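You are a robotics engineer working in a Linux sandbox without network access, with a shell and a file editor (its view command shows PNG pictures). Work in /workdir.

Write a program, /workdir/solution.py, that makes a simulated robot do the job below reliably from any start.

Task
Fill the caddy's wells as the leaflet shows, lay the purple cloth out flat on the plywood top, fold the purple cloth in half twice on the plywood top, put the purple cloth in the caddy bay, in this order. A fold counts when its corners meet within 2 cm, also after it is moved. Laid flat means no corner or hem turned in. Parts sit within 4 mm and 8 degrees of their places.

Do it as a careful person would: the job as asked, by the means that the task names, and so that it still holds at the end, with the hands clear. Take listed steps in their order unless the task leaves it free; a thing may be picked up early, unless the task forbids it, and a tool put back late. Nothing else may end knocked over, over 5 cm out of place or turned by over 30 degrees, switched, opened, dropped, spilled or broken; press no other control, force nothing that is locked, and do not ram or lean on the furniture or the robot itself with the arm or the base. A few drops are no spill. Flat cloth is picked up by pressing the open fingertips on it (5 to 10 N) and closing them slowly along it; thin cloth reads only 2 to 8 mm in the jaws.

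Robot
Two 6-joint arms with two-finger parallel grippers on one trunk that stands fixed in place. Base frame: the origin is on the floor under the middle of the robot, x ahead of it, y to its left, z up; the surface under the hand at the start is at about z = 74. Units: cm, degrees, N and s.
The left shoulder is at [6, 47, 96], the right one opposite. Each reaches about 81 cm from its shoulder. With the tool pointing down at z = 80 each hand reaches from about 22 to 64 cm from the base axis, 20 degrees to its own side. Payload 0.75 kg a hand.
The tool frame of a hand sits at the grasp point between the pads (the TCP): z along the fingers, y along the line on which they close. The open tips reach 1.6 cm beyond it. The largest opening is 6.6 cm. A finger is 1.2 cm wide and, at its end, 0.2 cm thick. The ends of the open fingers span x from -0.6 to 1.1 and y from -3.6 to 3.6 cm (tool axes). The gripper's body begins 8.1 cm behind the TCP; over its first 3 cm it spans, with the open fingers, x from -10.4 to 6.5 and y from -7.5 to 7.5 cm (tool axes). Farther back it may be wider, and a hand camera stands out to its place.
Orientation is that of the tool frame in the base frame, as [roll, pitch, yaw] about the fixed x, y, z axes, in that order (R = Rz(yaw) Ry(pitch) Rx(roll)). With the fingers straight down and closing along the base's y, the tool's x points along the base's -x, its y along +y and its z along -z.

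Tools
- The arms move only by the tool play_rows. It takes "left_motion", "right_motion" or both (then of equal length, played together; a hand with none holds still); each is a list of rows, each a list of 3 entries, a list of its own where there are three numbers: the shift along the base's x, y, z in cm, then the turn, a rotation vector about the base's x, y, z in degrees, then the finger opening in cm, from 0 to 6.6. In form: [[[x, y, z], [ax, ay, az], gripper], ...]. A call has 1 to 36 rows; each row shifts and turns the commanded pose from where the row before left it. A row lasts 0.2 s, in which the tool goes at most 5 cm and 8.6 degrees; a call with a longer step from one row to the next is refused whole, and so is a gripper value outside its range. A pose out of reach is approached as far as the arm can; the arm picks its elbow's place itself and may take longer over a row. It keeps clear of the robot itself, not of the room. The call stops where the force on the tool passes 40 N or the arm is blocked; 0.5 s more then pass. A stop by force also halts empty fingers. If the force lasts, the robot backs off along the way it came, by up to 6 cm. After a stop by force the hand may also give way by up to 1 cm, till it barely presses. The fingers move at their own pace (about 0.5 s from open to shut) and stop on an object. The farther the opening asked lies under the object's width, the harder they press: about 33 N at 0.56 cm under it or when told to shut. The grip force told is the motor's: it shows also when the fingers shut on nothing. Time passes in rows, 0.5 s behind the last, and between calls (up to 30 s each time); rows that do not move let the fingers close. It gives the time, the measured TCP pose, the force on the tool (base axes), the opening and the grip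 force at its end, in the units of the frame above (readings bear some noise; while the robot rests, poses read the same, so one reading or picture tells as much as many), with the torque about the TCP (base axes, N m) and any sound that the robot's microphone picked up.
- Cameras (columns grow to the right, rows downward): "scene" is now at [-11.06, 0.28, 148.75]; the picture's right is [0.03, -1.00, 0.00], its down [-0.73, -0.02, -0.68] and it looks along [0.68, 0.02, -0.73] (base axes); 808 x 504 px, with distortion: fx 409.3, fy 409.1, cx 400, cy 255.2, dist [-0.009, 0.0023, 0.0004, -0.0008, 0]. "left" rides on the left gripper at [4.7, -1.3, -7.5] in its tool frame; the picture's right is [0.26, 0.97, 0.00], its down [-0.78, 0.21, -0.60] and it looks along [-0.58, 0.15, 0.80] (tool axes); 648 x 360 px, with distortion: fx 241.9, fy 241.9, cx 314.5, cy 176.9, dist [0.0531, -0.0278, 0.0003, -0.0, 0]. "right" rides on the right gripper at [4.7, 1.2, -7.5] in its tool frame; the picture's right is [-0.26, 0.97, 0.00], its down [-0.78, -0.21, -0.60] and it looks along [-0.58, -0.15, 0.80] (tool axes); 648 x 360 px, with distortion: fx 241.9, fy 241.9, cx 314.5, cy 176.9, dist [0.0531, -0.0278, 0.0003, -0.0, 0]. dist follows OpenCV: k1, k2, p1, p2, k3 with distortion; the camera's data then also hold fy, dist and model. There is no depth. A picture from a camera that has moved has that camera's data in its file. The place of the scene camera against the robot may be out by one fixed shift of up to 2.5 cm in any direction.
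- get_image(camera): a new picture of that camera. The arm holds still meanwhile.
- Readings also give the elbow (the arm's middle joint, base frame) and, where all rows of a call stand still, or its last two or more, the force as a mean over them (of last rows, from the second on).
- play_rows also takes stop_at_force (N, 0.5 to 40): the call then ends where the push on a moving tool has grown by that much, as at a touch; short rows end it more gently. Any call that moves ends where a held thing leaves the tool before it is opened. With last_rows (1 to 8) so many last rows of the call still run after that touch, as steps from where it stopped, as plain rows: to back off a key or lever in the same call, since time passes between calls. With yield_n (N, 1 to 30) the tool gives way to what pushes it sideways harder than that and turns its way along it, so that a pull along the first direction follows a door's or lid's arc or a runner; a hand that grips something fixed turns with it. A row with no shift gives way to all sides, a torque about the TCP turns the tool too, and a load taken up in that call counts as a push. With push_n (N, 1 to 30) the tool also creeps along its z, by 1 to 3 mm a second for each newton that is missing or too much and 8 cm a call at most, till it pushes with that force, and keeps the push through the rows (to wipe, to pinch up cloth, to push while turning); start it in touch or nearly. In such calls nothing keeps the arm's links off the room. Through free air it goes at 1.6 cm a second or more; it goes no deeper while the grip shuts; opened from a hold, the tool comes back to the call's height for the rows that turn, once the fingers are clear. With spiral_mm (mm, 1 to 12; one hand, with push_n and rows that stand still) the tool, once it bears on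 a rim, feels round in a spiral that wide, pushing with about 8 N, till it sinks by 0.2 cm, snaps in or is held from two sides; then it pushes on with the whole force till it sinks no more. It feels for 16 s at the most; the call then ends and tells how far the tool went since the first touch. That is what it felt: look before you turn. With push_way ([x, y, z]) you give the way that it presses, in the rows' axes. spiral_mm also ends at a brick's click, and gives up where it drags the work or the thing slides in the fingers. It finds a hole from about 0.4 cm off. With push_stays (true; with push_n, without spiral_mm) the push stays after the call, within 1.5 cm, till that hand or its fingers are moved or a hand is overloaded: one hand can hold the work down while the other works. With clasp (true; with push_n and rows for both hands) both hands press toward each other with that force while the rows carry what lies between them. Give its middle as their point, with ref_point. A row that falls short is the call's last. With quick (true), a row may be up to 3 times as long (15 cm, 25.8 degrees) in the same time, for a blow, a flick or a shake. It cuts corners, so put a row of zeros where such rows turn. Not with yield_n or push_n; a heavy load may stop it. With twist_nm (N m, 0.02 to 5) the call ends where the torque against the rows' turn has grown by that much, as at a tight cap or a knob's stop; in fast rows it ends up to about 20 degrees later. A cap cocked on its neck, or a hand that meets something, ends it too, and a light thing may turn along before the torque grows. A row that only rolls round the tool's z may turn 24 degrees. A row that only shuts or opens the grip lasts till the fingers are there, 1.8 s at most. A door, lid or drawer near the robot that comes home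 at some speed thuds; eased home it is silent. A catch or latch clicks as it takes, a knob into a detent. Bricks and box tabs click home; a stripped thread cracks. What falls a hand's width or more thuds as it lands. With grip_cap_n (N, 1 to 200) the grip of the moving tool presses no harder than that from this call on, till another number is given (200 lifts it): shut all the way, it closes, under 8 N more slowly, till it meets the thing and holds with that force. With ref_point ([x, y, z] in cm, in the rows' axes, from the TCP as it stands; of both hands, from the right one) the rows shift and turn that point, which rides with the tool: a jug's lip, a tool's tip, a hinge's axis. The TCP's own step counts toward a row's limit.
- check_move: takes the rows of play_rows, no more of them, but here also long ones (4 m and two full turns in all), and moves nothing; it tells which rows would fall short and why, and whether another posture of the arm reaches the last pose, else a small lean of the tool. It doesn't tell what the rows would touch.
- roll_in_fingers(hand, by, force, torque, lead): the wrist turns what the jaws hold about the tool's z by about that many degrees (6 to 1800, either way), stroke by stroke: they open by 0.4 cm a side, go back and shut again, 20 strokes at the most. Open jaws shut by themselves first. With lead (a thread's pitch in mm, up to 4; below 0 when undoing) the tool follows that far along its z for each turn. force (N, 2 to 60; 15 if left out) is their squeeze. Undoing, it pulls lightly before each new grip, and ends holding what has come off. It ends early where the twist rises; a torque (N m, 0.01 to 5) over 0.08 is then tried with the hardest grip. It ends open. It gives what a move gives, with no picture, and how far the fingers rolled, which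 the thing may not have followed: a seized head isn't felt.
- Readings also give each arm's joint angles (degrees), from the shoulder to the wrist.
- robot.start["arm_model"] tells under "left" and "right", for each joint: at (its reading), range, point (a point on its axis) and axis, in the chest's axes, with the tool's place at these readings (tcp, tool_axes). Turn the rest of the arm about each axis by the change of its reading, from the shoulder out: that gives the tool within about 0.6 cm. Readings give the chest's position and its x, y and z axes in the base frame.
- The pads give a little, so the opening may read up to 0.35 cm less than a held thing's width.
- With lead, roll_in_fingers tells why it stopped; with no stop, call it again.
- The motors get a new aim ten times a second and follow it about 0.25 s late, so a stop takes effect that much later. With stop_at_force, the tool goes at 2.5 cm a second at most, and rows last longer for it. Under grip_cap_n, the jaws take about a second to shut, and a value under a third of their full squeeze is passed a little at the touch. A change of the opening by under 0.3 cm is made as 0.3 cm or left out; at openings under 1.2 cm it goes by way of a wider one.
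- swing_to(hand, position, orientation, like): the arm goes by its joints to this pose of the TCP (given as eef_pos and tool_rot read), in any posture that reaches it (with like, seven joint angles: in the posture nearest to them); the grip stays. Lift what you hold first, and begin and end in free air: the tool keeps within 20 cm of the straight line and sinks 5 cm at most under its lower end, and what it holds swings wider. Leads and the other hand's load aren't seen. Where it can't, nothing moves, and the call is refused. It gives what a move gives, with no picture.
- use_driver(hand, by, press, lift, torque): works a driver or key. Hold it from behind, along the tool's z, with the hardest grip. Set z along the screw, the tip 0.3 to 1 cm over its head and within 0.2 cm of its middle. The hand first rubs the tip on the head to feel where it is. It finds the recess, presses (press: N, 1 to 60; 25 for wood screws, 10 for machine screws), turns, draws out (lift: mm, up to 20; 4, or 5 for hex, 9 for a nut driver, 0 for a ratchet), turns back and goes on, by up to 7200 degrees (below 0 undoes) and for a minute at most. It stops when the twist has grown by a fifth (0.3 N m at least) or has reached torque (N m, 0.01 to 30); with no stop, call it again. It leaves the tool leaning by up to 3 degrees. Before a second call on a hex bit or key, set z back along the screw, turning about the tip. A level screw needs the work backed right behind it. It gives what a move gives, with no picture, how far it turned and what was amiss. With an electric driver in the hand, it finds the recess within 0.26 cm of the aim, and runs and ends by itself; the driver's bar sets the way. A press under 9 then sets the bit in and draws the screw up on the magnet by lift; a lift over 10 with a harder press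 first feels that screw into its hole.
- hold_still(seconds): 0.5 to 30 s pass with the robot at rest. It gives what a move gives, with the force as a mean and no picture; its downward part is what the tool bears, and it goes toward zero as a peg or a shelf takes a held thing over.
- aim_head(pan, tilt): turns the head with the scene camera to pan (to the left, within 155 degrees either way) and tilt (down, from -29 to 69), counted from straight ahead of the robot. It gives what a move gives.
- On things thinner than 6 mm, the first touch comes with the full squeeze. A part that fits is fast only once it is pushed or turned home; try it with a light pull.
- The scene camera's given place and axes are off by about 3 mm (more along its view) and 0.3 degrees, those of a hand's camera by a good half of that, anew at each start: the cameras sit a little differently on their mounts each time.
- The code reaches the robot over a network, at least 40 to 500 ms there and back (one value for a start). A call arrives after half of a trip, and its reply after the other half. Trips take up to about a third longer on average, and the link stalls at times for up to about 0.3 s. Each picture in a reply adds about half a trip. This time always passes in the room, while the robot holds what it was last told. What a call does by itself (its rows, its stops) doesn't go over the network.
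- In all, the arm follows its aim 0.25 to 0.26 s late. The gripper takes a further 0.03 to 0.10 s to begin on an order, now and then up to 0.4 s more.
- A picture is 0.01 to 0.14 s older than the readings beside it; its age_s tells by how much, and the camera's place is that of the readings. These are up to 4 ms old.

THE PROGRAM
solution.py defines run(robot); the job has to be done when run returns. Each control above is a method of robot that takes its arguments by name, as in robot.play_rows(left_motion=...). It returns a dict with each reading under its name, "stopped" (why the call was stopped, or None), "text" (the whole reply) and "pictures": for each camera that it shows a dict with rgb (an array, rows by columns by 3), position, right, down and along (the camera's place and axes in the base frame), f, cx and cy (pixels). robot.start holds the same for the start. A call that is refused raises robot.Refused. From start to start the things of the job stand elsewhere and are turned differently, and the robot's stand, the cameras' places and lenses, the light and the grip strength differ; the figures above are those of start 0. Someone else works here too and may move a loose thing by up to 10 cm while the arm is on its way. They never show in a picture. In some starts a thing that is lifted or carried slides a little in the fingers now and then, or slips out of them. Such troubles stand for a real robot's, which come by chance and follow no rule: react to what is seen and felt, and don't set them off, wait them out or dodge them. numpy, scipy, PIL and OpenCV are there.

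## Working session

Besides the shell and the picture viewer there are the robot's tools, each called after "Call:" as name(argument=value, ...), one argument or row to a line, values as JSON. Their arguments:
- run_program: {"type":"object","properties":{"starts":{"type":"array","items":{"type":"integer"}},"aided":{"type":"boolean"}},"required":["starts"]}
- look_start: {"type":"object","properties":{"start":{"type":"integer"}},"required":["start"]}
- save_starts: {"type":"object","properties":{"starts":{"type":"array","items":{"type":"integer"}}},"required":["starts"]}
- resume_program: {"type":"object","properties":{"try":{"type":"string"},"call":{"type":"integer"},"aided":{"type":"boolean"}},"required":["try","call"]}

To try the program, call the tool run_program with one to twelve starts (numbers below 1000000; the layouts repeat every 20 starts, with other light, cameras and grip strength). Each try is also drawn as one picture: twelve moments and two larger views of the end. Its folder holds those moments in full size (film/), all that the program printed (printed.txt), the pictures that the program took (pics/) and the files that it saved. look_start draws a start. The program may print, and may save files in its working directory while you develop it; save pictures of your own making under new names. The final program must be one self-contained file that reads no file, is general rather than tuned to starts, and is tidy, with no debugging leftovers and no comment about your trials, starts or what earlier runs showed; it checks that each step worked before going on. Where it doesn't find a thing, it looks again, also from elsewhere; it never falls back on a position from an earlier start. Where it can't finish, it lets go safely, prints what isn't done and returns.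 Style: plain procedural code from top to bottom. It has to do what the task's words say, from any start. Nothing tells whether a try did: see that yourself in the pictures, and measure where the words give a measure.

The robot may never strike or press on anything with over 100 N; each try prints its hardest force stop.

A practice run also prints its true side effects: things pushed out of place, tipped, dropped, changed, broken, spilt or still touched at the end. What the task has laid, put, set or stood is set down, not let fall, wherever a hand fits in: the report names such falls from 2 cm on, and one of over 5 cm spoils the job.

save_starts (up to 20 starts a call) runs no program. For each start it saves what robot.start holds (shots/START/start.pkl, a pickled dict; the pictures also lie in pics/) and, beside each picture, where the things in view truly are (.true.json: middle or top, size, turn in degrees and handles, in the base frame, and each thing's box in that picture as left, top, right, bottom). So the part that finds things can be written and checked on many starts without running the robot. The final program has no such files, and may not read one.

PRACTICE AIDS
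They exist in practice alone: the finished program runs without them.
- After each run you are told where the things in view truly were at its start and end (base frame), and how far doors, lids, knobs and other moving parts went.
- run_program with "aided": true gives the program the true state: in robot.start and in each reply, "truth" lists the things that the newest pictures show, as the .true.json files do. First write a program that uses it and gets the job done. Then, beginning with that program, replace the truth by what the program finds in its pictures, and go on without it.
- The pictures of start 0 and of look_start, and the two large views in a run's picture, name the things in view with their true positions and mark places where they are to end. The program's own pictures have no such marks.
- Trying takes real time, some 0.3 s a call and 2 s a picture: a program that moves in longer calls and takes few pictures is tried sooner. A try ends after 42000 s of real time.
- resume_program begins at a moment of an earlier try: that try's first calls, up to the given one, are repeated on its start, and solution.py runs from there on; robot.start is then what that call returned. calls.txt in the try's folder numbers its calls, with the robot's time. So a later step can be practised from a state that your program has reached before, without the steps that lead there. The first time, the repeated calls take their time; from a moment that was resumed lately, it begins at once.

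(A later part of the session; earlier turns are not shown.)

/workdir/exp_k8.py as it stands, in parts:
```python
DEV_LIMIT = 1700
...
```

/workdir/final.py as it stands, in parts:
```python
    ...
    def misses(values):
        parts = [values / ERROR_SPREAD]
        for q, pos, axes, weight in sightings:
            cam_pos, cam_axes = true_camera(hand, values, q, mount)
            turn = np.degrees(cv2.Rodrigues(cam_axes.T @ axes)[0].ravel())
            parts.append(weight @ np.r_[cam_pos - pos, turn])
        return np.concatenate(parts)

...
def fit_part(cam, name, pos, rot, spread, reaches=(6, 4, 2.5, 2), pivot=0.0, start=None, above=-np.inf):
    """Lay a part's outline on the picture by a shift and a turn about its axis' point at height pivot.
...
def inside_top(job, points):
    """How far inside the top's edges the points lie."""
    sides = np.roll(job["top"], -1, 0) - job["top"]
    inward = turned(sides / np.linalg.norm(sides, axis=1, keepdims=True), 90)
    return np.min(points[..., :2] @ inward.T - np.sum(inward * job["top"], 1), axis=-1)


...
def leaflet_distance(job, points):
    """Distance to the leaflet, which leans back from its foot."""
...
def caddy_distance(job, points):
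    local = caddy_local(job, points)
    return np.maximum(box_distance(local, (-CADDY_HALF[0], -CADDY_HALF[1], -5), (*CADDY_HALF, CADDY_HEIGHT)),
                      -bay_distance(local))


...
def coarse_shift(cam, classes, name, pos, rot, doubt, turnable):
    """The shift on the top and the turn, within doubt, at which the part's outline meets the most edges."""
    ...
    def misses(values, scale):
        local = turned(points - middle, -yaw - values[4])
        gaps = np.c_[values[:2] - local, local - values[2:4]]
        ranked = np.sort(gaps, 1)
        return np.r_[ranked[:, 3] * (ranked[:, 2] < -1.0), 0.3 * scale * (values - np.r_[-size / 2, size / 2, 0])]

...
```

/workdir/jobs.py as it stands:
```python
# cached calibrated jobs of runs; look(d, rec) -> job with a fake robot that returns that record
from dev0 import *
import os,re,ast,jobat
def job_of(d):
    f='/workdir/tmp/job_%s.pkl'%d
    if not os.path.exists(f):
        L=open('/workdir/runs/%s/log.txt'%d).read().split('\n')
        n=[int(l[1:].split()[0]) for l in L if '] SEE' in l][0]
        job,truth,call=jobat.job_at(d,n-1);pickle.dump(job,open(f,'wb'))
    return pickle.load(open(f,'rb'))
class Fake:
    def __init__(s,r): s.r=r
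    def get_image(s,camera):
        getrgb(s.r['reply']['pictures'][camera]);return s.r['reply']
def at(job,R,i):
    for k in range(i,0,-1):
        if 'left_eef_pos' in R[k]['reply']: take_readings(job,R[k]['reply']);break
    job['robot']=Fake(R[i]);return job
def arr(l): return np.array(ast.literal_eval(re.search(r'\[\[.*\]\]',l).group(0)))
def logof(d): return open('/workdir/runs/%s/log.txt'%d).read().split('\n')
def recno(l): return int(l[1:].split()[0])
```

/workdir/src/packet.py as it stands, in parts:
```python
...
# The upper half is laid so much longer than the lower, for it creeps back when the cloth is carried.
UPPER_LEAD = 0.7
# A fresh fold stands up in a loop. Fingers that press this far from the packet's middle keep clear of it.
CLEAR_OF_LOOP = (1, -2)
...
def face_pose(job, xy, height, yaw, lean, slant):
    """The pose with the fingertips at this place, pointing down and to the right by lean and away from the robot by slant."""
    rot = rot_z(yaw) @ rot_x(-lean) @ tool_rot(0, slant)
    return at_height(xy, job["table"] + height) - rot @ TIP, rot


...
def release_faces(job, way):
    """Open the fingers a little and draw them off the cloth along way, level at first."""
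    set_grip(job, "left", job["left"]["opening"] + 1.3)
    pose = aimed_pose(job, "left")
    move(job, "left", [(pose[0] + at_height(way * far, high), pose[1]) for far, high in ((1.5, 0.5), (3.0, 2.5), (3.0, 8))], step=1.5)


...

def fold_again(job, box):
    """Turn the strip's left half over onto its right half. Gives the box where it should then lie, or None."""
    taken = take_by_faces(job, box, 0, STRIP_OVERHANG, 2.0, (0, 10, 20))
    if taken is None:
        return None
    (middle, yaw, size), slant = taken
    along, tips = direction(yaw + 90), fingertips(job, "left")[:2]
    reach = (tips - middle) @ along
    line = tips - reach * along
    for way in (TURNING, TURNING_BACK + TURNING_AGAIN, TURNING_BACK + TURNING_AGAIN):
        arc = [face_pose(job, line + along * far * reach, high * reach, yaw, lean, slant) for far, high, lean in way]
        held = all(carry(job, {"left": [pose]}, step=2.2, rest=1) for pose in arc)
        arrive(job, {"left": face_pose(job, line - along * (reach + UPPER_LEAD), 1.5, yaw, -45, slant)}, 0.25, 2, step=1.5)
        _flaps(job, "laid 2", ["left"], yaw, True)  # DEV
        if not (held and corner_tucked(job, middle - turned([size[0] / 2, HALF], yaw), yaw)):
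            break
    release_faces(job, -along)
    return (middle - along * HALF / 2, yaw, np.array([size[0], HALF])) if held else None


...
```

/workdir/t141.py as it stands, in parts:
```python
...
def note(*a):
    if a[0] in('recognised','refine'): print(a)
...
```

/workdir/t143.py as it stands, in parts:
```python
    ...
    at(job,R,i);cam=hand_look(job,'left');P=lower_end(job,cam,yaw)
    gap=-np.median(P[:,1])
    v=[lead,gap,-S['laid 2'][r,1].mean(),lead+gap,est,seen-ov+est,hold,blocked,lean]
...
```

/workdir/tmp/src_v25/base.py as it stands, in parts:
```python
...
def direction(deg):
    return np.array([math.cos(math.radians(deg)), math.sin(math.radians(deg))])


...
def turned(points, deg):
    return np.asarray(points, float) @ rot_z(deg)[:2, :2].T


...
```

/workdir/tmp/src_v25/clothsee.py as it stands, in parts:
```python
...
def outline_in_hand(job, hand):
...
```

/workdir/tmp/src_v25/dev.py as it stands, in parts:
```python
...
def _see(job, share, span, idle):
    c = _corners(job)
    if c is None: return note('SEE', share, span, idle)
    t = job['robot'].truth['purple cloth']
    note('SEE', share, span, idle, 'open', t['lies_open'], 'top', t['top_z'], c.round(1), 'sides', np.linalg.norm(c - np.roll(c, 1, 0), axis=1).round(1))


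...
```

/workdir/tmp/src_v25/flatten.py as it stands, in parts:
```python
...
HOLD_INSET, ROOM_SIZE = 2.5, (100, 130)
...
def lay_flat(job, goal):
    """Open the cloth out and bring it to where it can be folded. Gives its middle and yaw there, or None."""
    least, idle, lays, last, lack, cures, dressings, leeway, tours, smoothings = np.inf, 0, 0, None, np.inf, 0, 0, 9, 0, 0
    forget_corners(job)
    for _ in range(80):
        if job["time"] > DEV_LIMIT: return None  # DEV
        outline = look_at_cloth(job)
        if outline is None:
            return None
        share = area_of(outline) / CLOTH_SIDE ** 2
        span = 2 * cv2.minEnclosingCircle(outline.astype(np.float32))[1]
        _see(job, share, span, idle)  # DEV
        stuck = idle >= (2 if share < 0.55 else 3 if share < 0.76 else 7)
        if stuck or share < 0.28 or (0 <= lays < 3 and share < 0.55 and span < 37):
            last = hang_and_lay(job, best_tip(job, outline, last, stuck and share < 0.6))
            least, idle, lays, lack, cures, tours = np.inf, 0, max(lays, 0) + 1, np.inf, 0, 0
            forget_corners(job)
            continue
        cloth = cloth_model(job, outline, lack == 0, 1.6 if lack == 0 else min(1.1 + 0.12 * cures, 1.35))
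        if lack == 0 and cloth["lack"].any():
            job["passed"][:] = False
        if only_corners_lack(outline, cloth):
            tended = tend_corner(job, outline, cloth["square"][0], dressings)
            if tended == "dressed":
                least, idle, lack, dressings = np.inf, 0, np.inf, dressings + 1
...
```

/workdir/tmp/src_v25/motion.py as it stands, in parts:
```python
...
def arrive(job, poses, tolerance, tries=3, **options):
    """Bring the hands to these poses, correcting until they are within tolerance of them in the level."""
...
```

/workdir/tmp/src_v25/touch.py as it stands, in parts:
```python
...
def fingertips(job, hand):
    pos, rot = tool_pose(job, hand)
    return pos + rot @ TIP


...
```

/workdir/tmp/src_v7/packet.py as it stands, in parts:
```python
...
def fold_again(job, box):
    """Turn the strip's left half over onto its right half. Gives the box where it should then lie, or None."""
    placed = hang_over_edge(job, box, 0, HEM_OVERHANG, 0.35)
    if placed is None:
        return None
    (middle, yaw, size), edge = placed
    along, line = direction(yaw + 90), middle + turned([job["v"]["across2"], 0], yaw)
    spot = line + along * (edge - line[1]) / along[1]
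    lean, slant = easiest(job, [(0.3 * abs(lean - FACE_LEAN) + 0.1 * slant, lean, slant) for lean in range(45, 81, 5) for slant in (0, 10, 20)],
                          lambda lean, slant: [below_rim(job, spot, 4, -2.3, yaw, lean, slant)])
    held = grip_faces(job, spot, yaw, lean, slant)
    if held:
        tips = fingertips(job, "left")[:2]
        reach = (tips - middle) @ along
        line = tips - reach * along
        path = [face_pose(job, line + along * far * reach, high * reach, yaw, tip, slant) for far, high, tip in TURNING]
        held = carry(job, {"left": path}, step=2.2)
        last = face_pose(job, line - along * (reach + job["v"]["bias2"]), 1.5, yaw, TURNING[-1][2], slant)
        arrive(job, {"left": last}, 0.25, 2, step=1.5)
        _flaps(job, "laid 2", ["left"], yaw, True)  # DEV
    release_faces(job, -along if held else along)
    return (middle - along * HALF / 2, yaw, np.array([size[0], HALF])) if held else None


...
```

```bash
cd /workdir && timeout 550 python3 t143.py 070 066 2>&1 | tail -40
```

```text
220 lead -0.07 gap seen  1.34 true  1.05 | beyond  1.27 est -12.39 est2 -12.71 hold 0.21 blocked   nan lean 70 14 -3.7 -0.6 0.03
222 lead  0.55 gap seen  1.21 true  0.60 | beyond  1.76 est -12.99 est2 -12.93 hold 0.23 blocked   nan lean 55 15 -3.7 -0.3 0.07
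223 lead  0.85 gap seen  1.32 true  1.15 | beyond  2.17 est -13.43 est2 -13.53 hold 0.24 blocked   nan lean 65 18 -4.1 -0.4 0.59
224 lead  0.96 gap seen  0.88 true  0.65 | beyond  1.84 est -13.50 est2 -13.64 hold 0.24 blocked   nan lean 65 15 -3.6 -0.2 0.04
226 lead  0.81 gap seen  1.29 true  1.30 | beyond  2.10 est -13.07 est2 -13.25 hold 0.24 blocked   nan lean 75 15 -3.6 -0.2 0.07
230 lead -0.50 gap seen  1.66 true  1.65 | beyond  1.17 est -13.02 est2 -13.13 hold 0.23 blocked   nan lean 75 15 -3.9 -0.5 0.12
231 lead  0.44 gap seen  1.25 true  1.25 | beyond  1.69 est -13.43 est2 -13.57 hold 0.22 blocked   nan lean 60 14 -3.5 -0.3 0.03
232 lead -0.40 gap seen  1.37 true  1.30 | beyond  0.97 est -13.10 est2 -12.84 hold 0.22 blocked   nan lean 75 15 -3.6 -0.2 0.02
233 lead  0.92 gap seen  1.65 true  1.25 | beyond  2.57 est -12.88 est2 -13.26 hold 0.23 blocked   nan lean 75 14 -3.6 -0.5 0.04
236 lead  0.43 gap seen  1.17 true  1.10 | beyond  1.61 est -13.18 est2 -13.32 hold 0.25 blocked   nan lean 65 15 -3.8 -0.4 0.23
239 lead -0.36 gap seen  1.21 true  0.90 | beyond  0.85 est -13.19 est2 -13.24 hold 0.22 blocked   nan lean 65 16 -3.7 -0.0 0.05
240 lead  0.41 gap seen  0.65 true  0.50 | beyond  1.07 est -13.55 est2 -13.22 hold 0.22 blocked  0.14 lean 75 14 -3.7 -0.5 0.02
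241 lead -0.19 gap seen  0.95 true  1.05 | beyond  0.75 est -12.96 est2 -12.94 hold 0.21 blocked  0.11 lean 70 15 -3.8 -0.4 0.13
242 lead  1.31 gap seen  1.22 true  0.70 | beyond  2.53 est -13.72 est2 -13.76 hold 0.25 blocked -0.05 lean 55 15 -3.8 -0.4 0.1
244 lead -0.20 gap seen  1.64 true  1.60 | beyond  1.44 est -13.71 est2 -13.65 hold 0.24 blocked -0.09 lean 65 15 -3.8 -0.3 0.04
246 lead  1.10 gap seen  1.14 true  0.75 | beyond  2.24 est -13.91 est2 -13.95 hold 0.30 blocked  0.01 lean 75 14 -3.7 -0.5 0.04
247 lead  0.05 gap seen  1.67 true  1.55 | beyond  1.72 est -13.78 est2 -13.96 hold 0.28 blocked  0.09 lean 65 15 -3.9 -0.5 0.02
248 lead  0.25 gap seen  0.88 true  0.95 | beyond  1.13 est -13.29 est2 -13.15 hold 0.24 blocked  0.32 lean 65 17 -3.7 0.1 0.12
249 lead -1.36 gap seen  1.68 true  1.75 | beyond  0.33 est -13.23 est2 -13.41 hold 0.22 blocked  0.42 lean 70 15 -4.0 -0.6 0.05
250 lead -0.74 gap seen  2.07 true  2.00 | beyond  1.32 est -13.66 est2 -13.58 hold 0.27 blocked -0.16 lean 75 14 -3.9 -0.7 0.02
251 lead -0.66 gap seen  1.71 true  1.60 | beyond  1.05 est -13.05 est2 -13.29 hold 0.21 blocked  0.02 lean 70 16 -3.9 -0.2 0.1
[  0.17   1.33   1.17   1.5  -13.29 -13.35   0.24    nan  68.1 ] [0.68 0.34 0.4  0.59 0.36 0.34 0.02  nan 6.26]
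[1] [-1.05  1.57] 0.59
[1, 4] [-1.05 -0.46 -4.53] 0.56
[1, 5] [-1.21 -0.84 -9.45] 0.52
[1, 6] [-1.2  13.56 -1.44] 0.5
[1, 4, 6] [-1.25  0.35 17.63  2.37] 0.49
[1, 8] [-0.96 -0.02  2.95] 0.57
[1, 4, 6, 8] [-1.16  0.51 19.33 -0.03  5.7 ] 0.47
```

```bash
cd /workdir && cat t134.py && timeout 300 python3 t134.py left 070 2>&1 | tail -5
```

```text
# pictures at 'laid 2'
from jobs import *
import glob
ims=[]
for d in sorted(sum([glob.glob('runs/%s_start*'%r) for r in sys.argv[2:]],[])):
    d=d[5:];L=logof(d);R=recs('runs/'+d,False)
    ls=[l for l in L if 'FLAPS laid 2' in l]
    if not ls: continue
    i=recno(ls[-1]);cam=sys.argv[1]
    while cam not in R[i]['reply']['pictures']: i-=1
    p=R[i]['reply']['pictures'][cam];getrgb(p);im=p['rgb']
    if cam=='scene':
        t=[t for t in R[i]['reply']['truth'] if t['name']=='purple cloth'][0];u=project(camera_of(p),np.array([t['centre']]))[0].astype(int)
        im=cv2.resize(im[max(u[1]-40,0):u[1]+35,max(u[0]-50,0):u[0]+60],(440,300),interpolation=cv2.INTER_CUBIC)
    else: im=cv2.resize(im,(486,270))
    im=np.clip(im*(190/np.percentile(im.mean(2),90)),0,255).astype(np.uint8);cv2.putText(im,d[-3:],(3,12),0,.5,(255,255,0),1);ims.append(im)
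grid(ims,4)
```

View /workdir/tmp/a.png

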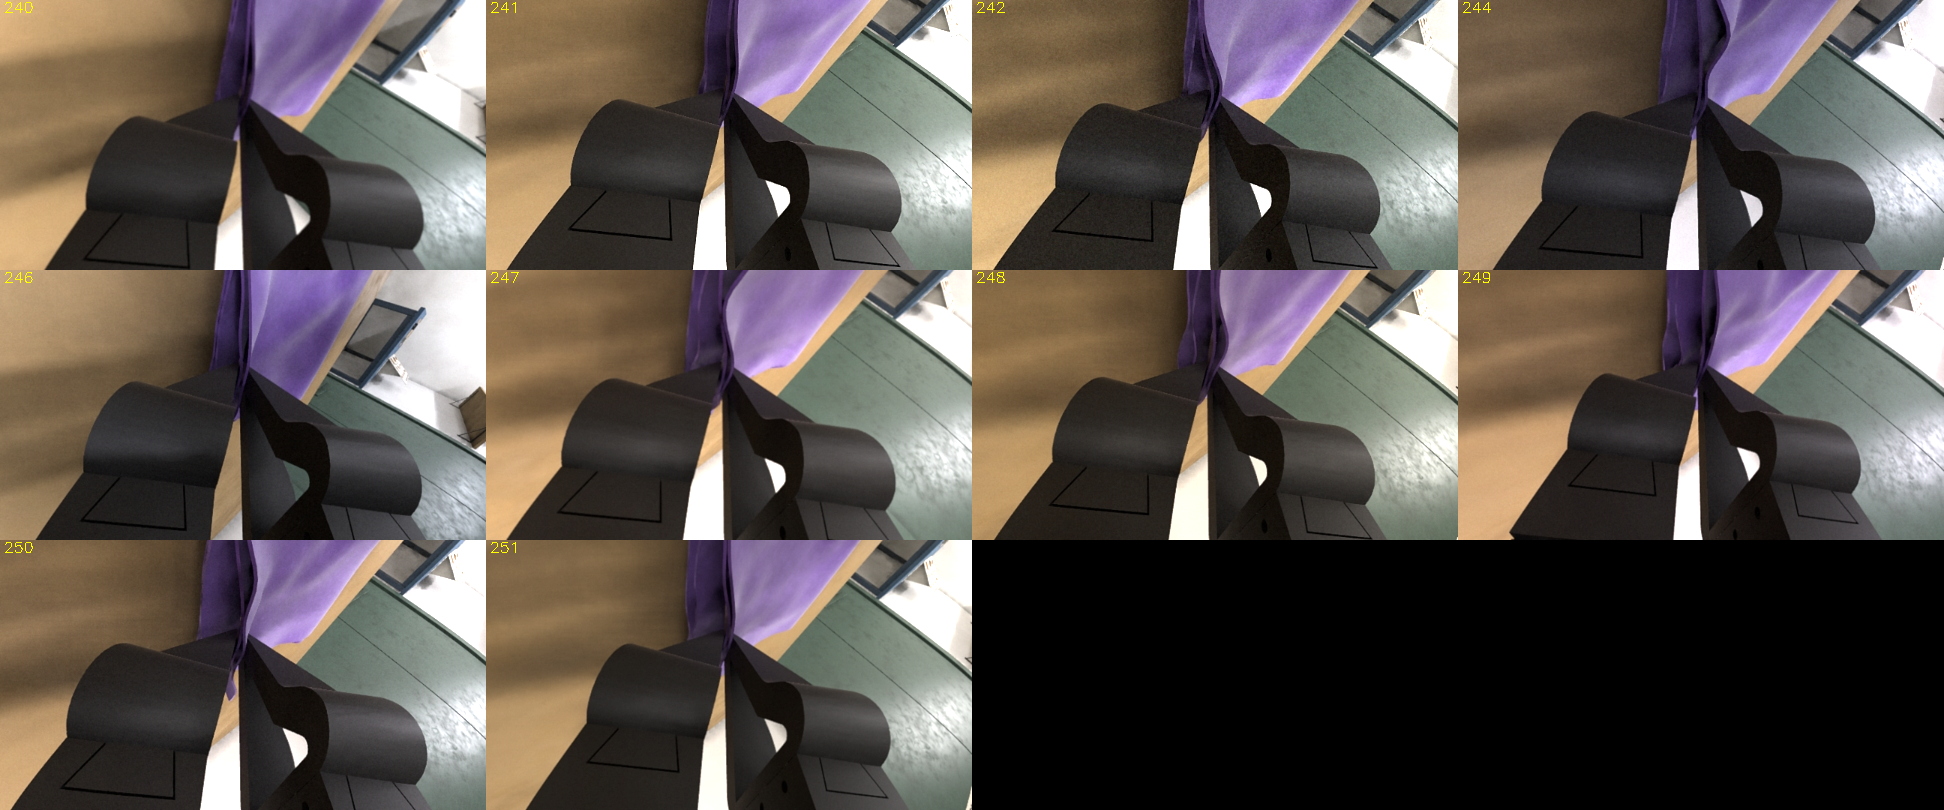

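```bash
cd /workdir && cp -r src tmp/src_v26_before && python3 - <<'E'
import re
p='src/packet.py';s=open(p).read()
s=s.replace('''def fold_again(job, box):''','''def match_ends(job, yaw, slant):
    """Bring the held end of the upper half over the lower half's end, which the hand's camera sees beside the fingers."""
    # Jaws that read wider have more of the cloth in them.
    wanted = np.interp(job["left"]["opening"], *END_GAPS)
    for most in (1.5, 0.6):
        outline, seen, _ = outline_in_hand(job, "left")
        tips = fingertips(job, "left")[:2]
        across, gaps = turned(tips - outline[seen], -yaw).T
        gaps = gaps[(np.abs(across) < 8) & (gaps > -0.7) & (gaps < 4.5)]
        note("end gap", len(gaps) and np.median(gaps), len(gaps), wanted)
        if len(gaps) < 5 or abs(np.median(gaps) - wanted) < 0.2:
            break
        tips = tips + direction(yaw - 90) * np.clip(np.median(gaps) - wanted, -0.5, most)
        arrive(job, {"left": face_pose(job, tips, 1.5, yaw, -45, slant)}, 0.15, 2, step=1.0)


def fold_again(job, box):''')
s=s.replace('''            break
    release_faces(job, -along)
''','''            break
    if held:
        match_ends(job, yaw, slant)
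    release_faces(job, -along)
''')
s=s.replace('''UPPER_LEAD = 0.7
''','''UPPER_LEAD = 0.9
# Openings of the jaws, and how far short of the lower half's end the fingertips let the upper half go with them.
END_GAPS = ((0.21, 0.24), (0.5, 1.15))
''')
open(p,'w').write(s)
p='src/flatten.py';s=open(p).read()
s=s.replace("for _ in range(80):\n        if job[\"time\"] > DEV_LIMIT","for _ in range(150):\n        if job[\"time\"] > DEV_LIMIT")
s=s.replace('''    least, idle, lays, last, lack, cures, dressings, leeway, tours, smoothings = np.inf, 0, 0, None, np.inf, 0, 0, 9, 0, 0
''','''    least, lack, last, leeway = np.inf, np.inf, None, 9
    idle = widest = lays = cures = dressings = tours = smoothings = 0
''')
s=s.replace('''        _see(job, share, span, idle)  # DEV
''','''        if share > widest + 0.02:
            idle, widest = 0, share
        _see(job, share, span, idle)  # DEV
''')
s=s.replace('''            least, idle, lays, lack, cures, tours = np.inf, 0, max(lays, 0) + 1, np.inf, 0, 0
''','''            least, lack, lays = np.inf, np.inf, max(lays, 0) + 1
            idle = widest = cures = tours = 0
''')
open(p,'w').write(s)
E
diff -r src tmp/src_v26_before | head -70; ./mk.sh exp_k8.py; sed -i 's/^    gap=-np.median(P\[:,1\])/    o,sn,_=outline_in_hand(job,"left");ac,g=turned(fingertips(job,"left")[:2]-o[sn],-yaw).T;g=g[(np.abs(ac)<8)\&(g>-.7)\&(g<4.5)];print("new",np.median(g).round(2),len(g),end=" ");gap=-np.median(P[:,1])/' t143.py; timeout 500 python3 t143.py 070 | cut -c1-80; grep -n "share\|\] see" runs/070_start243/log.txt | cut -c1-110 | head -90
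```

```text
diff -r src/flatten.py tmp/src_v26_before/flatten.py
411,412c411
<     least, lack, last, leeway = np.inf, np.inf, None, 9
<     idle = widest = lays = cures = dressings = tours = smoothings = 0
---
>     least, idle, lays, last, lack, cures, dressings, leeway, tours, smoothings = np.inf, 0, 0, None, np.inf, 0, 0, 9, 0, 0
414c413
<     for _ in range(150):
---
>     for _ in range(80):
421,422d419
<         if share > widest + 0.02:
<             idle, widest = 0, share
427,428c424
<             least, lack, lays = np.inf, np.inf, max(lays, 0) + 1
<             idle = widest = cures = tours = 0
---
>             least, idle, lays, lack, cures, tours = np.inf, 0, max(lays, 0) + 1, np.inf, 0, 0
diff -r src/packet.py tmp/src_v26_before/packet.py
8,10c8
< UPPER_LEAD = 0.9
< # Openings of the jaws, and how far short of the lower half's end the fingertips let the upper half go with them.
< END_GAPS = ((0.21, 0.24), (0.5, 1.15))
---
> UPPER_LEAD = 0.7
176,191d173
< def match_ends(job, yaw, slant):
<     """Bring the held end of the upper half over the lower half's end, which the hand's camera sees beside the fingers."""
<     # Jaws that read wider have more of the cloth in them.
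<     wanted = np.interp(job["left"]["opening"], *END_GAPS)
<     for most in (1.5, 0.6):
<         outline, seen, _ = outline_in_hand(job, "left")
<         tips = fingertips(job, "left")[:2]
<         across, gaps = turned(tips - outline[seen], -yaw).T
<         gaps = gaps[(np.abs(across) < 8) & (gaps > -0.7) & (gaps < 4.5)]
<         note("end gap", len(gaps) and np.median(gaps), len(gaps), wanted)
<         if len(gaps) < 5 or abs(np.median(gaps) - wanted) < 0.2:
<             break
<         tips = tips + direction(yaw - 90) * np.clip(np.median(gaps) - wanted, -0.5, most)
<         arrive(job, {"left": face_pose(job, tips, 1.5, yaw, -45, slant)}, 0.15, 2, step=1.0)
< 
< 
208,209d189
<     if held:
<         match_ends(job, yaw, slant)
3314 solution.py
new 0.56 10 240 lead  0.41 gap seen  0.65 true  0.50 | beyond  1.07 est -13.55 e
new 0.87 11 241 lead -0.19 gap seen  0.95 true  1.05 | beyond  0.75 est -12.96 e
new 1.14 11 242 lead  1.31 gap seen  1.22 true  0.70 | beyond  2.53 est -13.72 e
new 1.58 12 244 lead -0.20 gap seen  1.64 true  1.60 | beyond  1.44 est -13.71 e
new 1.06 10 246 lead  1.10 gap seen  1.14 true  0.75 | beyond  2.24 est -13.91 e
new 1.6 11 247 lead  0.05 gap seen  1.67 true  1.55 | beyond  1.72 est -13.78 es
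new 0.73 13 248 lead  0.25 gap seen  0.88 true  0.95 | beyond  1.13 est -13.29 e
new 1.59 11 249 lead -1.36 gap seen  1.68 true  1.75 | beyond  0.33 est -13.23 e
new 1.99 10 250 lead -0.74 gap seen  2.07 true  2.00 | beyond  1.32 est -13.66 e
new 1.64 12 251 lead -0.66 gap seen  1.71 true  1.60 | beyond  1.05 est -13.05 e
[ -0.     1.36   1.24   1.36 -13.48 -13.49   0.24   0.08  68.5 ] [0.78 0.43 0.49
[1] [-1.06  1.45] 0.63
[1, 4] [ -1.22  -1.59 -19.78] 0.39
[1, 5] [ -1.63  -1.78 -21.84] 0.34
[1, 6] [-1.31 16.31 -2.2 ] 0.42
[1, 4, 6] [ -1.27  -1.1    6.32 -14.61] 0.38
[1, 8] [-1.05 -0.04  4.5 ] 0.57
[1, 4, 6, 8] [-1.28 -0.73  9.98 -0.04 -7.58] 0.29
```

```bash
cd /workdir && sed -i 's/END_GAPS = ((0.21, 0.24), (0.5, 1.15))/END_GAPS = ((0.21, 0.24), (0.45, 1.05))/' src/packet.py && sed -i 's/for _ in range(150):/for _ in range(110):/' src/flatten.py && python3 mkfinal.py && cat src/HEAD && awk 'length>140{print FILENAME":"NR": "$0}' final.py && grep -n "^\s*#" final.py | cut -c1-170
```

```text
unused at top: []
longest line 168 lines 3067 over 140: 8
"""Fill the caddy's wells, lay the purple cloth out flat, fold it in half twice and put it in the caddy's bay.

The right hand seats the parts. The left hand opens the cloth out, both make the first fold, and the left hand makes the
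second fold and carries the cloth. All that is known of the robot and the room is kept in one dict, job.
Units are cm, degrees and N; a pose is a pair of a position and a rotation matrix, in the base frame.
"""
final.py:982:         fits.append(fit_part(cam, name, foot, turn, spread, (4, 3, 2, 2), half, coarse_shift(cam, classes, name, foot, turn, doubt, turnable)))
final.py:2103:         if all(abs(misses[hand] @ pose[1][:, 1]) < tolerance and np.linalg.norm(misses[hand][:2]) < 4 * tolerance for hand, pose in poses.items()):
final.py:2240:     places = np.vstack([places[::3]] + [tip["xy"] + direction(tip["inward"]) * HOLD_INSET / math.sin(math.radians(max(tip["angle"], 50) / 2))
final.py:2372:     path += [reaching_pose(job, "left", middle + way * far, height, laying) for far, height in ((-23.5, 39), (-4.5, 21), (14.5, 3), (17.5, 1))]
final.py:2498:     room = min(beyond[0] - max(NEAREST_X, near_edge(job)), inside_top(job, beyond), caddy_distance(job, beyond), leaflet_distance(job, beyond) - 2)
final.py:2820:     """Turn the folded cloth by so many quarter turns and push its left end over the top's edge. Gives its box there and the edge's y, or None."""
final.py:2882:     """Push the folded cloth over the edge and grip it there, so far across from its middle line. Gives its box and the hand's slant, or None."""
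final.py:2958:     stops = ((12, hanging + 5.5, 12), (12, hanging + 1.2, 12), (7, hanging - 1.5, 20), (3.5, hanging - 4.5, 28), (1, 4.5 + 0.3 * short, 36), (0, 2.0 + 0.5 * short, 42))
17:# ---------------------------------------------------------------- geometry
94:# -------------------------------------------------------------- kinematics
152:# An arm's errors: six joint zeros, shift and lean of its foot, three link lengths, shift and turn of its camera.
199:# ----------------------------------------------------------------- cameras
338:# ----------------------------------------------------------------- colours
340:# Tints are red and blue against green, as logarithms, counted from grey; a hue is the tint's direction.
385:# ------------------------------------------------- the caddy and its wells
544:# --------------------------------------------------------------- the parts
546:# Each part is a stack of pieces: (diameter or two side lengths, foot, top, radius of the edges).
670:# ------------------------------------------- the top and what stands on it
803:# A finger at several depths along the tool's z: the span of its x, and its thickness.
821:# -------------------------------------------------------- seeing the parts
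1044:# ------------------------------------------------------------------ moving
1321:# ------------------------------------------ fitting the arms to the caddy
1323:# Views of the caddy for an arm: turn from the line shoulder-caddy, tilt of the tool, distance of the camera.
1394:# --------------------------------------------------------- planning a grasp
1396:# A grasp is the pads' height over the part's foot, the tool's tilt and azimuth in the part's axes, and how far it stays back.
1532:# -------------------------------------------------------- filling the wells
1894:# -------------------------------------------------------- seeing the cloth
2040:# ------------------------------------------------------ touching the cloth
2203:# ------------------------------------------------- laying the cloth out flat
2205:# Drawn along the top, the cloth rolls off the flaps that lie under its trailing side by this share of the way.
2210:# How far a good corner's tip may fall short of where its hems meet, before and after it has been arched.
2650:# --------------------------------------------------------- folding the cloth
2652:# A cloth pinched on its line of symmetry hangs folded in half, and stays so when it is drawn out along the top.
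2654:# The way of the fingertips in such a lay: how far short of its end, and how high.
2656:# A narrow pinch raises a single sharp ridge. A pressing hand tips forward, so the pinch is set a little beyond the middle.
2658:# Pressing fingertips also give way toward the cloth's middle. They are led outward, to keep the ridge between them taut.
2744:# -------------------------------------- the second fold, and into the bay
2746:# All layers of a folded cloth are held only by their faces, where they stand out over the top's left edge.
2748:# The upper half is laid so much longer than the lower, for it creeps back when the cloth is carried.
2750:# Openings of the jaws, and how far short of the lower half's end the fingertips let the upper half go with them.
2752:# A fresh fold stands up in a loop. Fingers that press this far from the packet's middle keep clear of it.
2754:# The way of the fingertips in the second fold: as shares of their reach from its line, along and up, and the tool's lean.
2755:# It is low, so that the cloth rolls over and its free corners never hang down.
2759:# How far right of the bay's middle the folded cloth's edge is seen when it lies in the middle.
2859:    # A finger that bears on the top's side would spring inward as it rises, and ruck the cloth up.
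2910:    # Jaws that read wider have more of the cloth in them.
3002:# ------------------------------------------------------------ the whole job
3004:# The least and the most that an evenly folded cloth measures, and the deepest notch that its corners show.
```

```bash
cd /workdir && python3 - <<'E'
import glob
def rep(a,b):
    n=0
    for p in glob.glob('src/*.py'):
        s=open(p).read()
        if a in s:
            n+=s.count(a);open(p,'w').write(s.replace(a,b))
    print(n,a[:50])
rep('''        fits.append(fit_part(cam, name, foot, turn, spread, (4, 3, 2, 2), half, coarse_shift(cam, classes, name, foot, turn, doubt, turnable)))
''','''        shift = coarse_shift(cam, classes, name, foot, turn, doubt, turnable)
        fits.append(fit_part(cam, name, foot, turn, spread, (4, 3, 2, 2), half, shift))
''')
rep('''< tolerance and np.linalg.norm(misses[hand][:2]) < 4 * tolerance for hand, pose in poses.items()):''','''< tolerance and np.linalg.norm(misses[hand][:2]) < 4 * tolerance
               for hand, pose in poses.items()):''')
rep('''way * far, height, laying) for far, height in ((-23.5''','''way * far, height, laying)
             for far, height in ((-23.5''')
rep('''inside_top(job, beyond), caddy_distance(job, beyond), leaflet_distance(job, beyond) - 2)''','''inside_top(job, beyond), caddy_distance(job, beyond),
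               leaflet_distance(job, beyond) - 2)''')
rep('''"""Turn the folded cloth by so many quarter turns and push its left end over the top's edge. Gives its box there and the edge's y, or None."""''','''"""Turn the folded cloth by so many quarters and push its left end over the top's edge. Gives its box and the edge's y, or None."""''')
rep('''"""Push the folded cloth over the edge and grip it there, so far across from its middle line. Gives its box and the hand's slant, or None."""''','''"""Push the folded cloth over the edge and grip it there, so far across from its middle. Gives its box and the slant, or None."""''')
rep('''(3.5, hanging - 4.5, 28), (1, 4.5''','''(3.5, hanging - 4.5, 28),
             (1, 4.5''')
E
grep -n "places = np.vstack(\[places\[::3\]\]" -B3 -A4 src/flatten.py; sed -n 975,986p final.py
```

```text
1         fits.append(fit_part(cam, name, foot, turn
1 < tolerance and np.linalg.norm(misses[hand][:2]) <
1 way * far, height, laying) for far, height in ((-2
1 inside_top(job, beyond), caddy_distance(job, beyon
1 """Turn the folded cloth by so many quarter turns 
1 """Push the folded cloth over the edge and grip it
1 (3.5, hanging - 4.5, 28), (1, 4.5
37-def holds_on(outline):
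38-    """Places near the cloth's rim for a finger, and for every fifth degree sixteen of them that would push little cloth ahead."""
39-    places = outline - HOLD_INSET * normals_of(outline, 8)
40:    places = np.vstack([places[::3]] + [tip["xy"] + direction(tip["inward"]) * HOLD_INSET / math.sin(math.radians(max(tip["angle"], 50) / 2))
41-                                        for tip in tips_of(outline) for _ in range(3)])
42-    places = places[depths_in(outline, places) > HOLD_INSET - 0.5]
43-    ways = np.array([direction(way) for way in range(0, 360, 5)])
44-    ahead = depths_in(outline[::4], (places[:, None] + 7.5 * ways).reshape(-1, 2)).reshape(-1, len(ways))
        axis, rise = unit(np.cross(rot[:, 2], UP)), math.degrees(math.asin(rot[2, 2]))
        turns = [rot_vec(axis * (pitch - rise)) @ rot @ rot_z(roll) for pitch in (0, 14, 28, 42, -14, -28)
                 for roll in (0, 90)[:1 + (part_symmetry(name) == 180)]]
    for turn in turns:
        lowest = min(np.min(piece_corners(piece) @ turn[2]) for piece in PARTS[name])
        foot = at_height(middle - turn[:, 2] * half, ground_at(job, middle) - lowest)
        spread = [doubt, doubt, *((0.3, 4, 4) if fallen and abs(turn[2, 2]) > 0.05 else (0.15, 0.3, 0.3)), 20 if turnable else 1e-3]
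        fits.append(fit_part(cam, name, foot, turn, spread, (4, 3, 2, 2), half, coarse_shift(cam, classes, name, foot, turn, doubt, turnable)))
    return max(fits, key=lambda fit: fit[3] + 0.12 * (abs(fit[1][2, 2]) < 0.05))


def refine_part(job, cam, name, pos, rot, doubt):
```

```bash
cd /workdir && python3 - <<'E'
p='src/flatten.py';s=open(p).read()
s=s.replace('''    places = np.vstack([places[::3]] + [tip["xy"] + direction(tip["inward"]) * HOLD_INSET / math.sin(math.radians(max(tip["angle"], 50) / 2))
                                        for tip in tips_of(outline) for _ in range(3)])
''','''    in_tips = [tip["xy"] + direction(tip["inward"]) * HOLD_INSET / math.sin(math.radians(max(tip["angle"], 50) / 2))
               for tip in tips_of(outline) for _ in range(3)]
    places = np.vstack([places[::3]] + in_tips)
''')
open(p,'w').write(s)
E
grep -n "shift = coarse_shift" -B16 src/partsee.py | grep -n "shift\|def "; python3 mkfinal.py install && python3 -c "import solution" && cp -r src tmp/src_v26 && cp solution.py tmp/final_v26.py
```

```text
2:149-def fit_resting(job, cam, name, pos, rot, doubt):
17:164:        shift = coarse_shift(cam, classes, name, foot, turn, doubt, turnable)
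unused at top: []
longest line 140 lines 3073 over 140: 0
```

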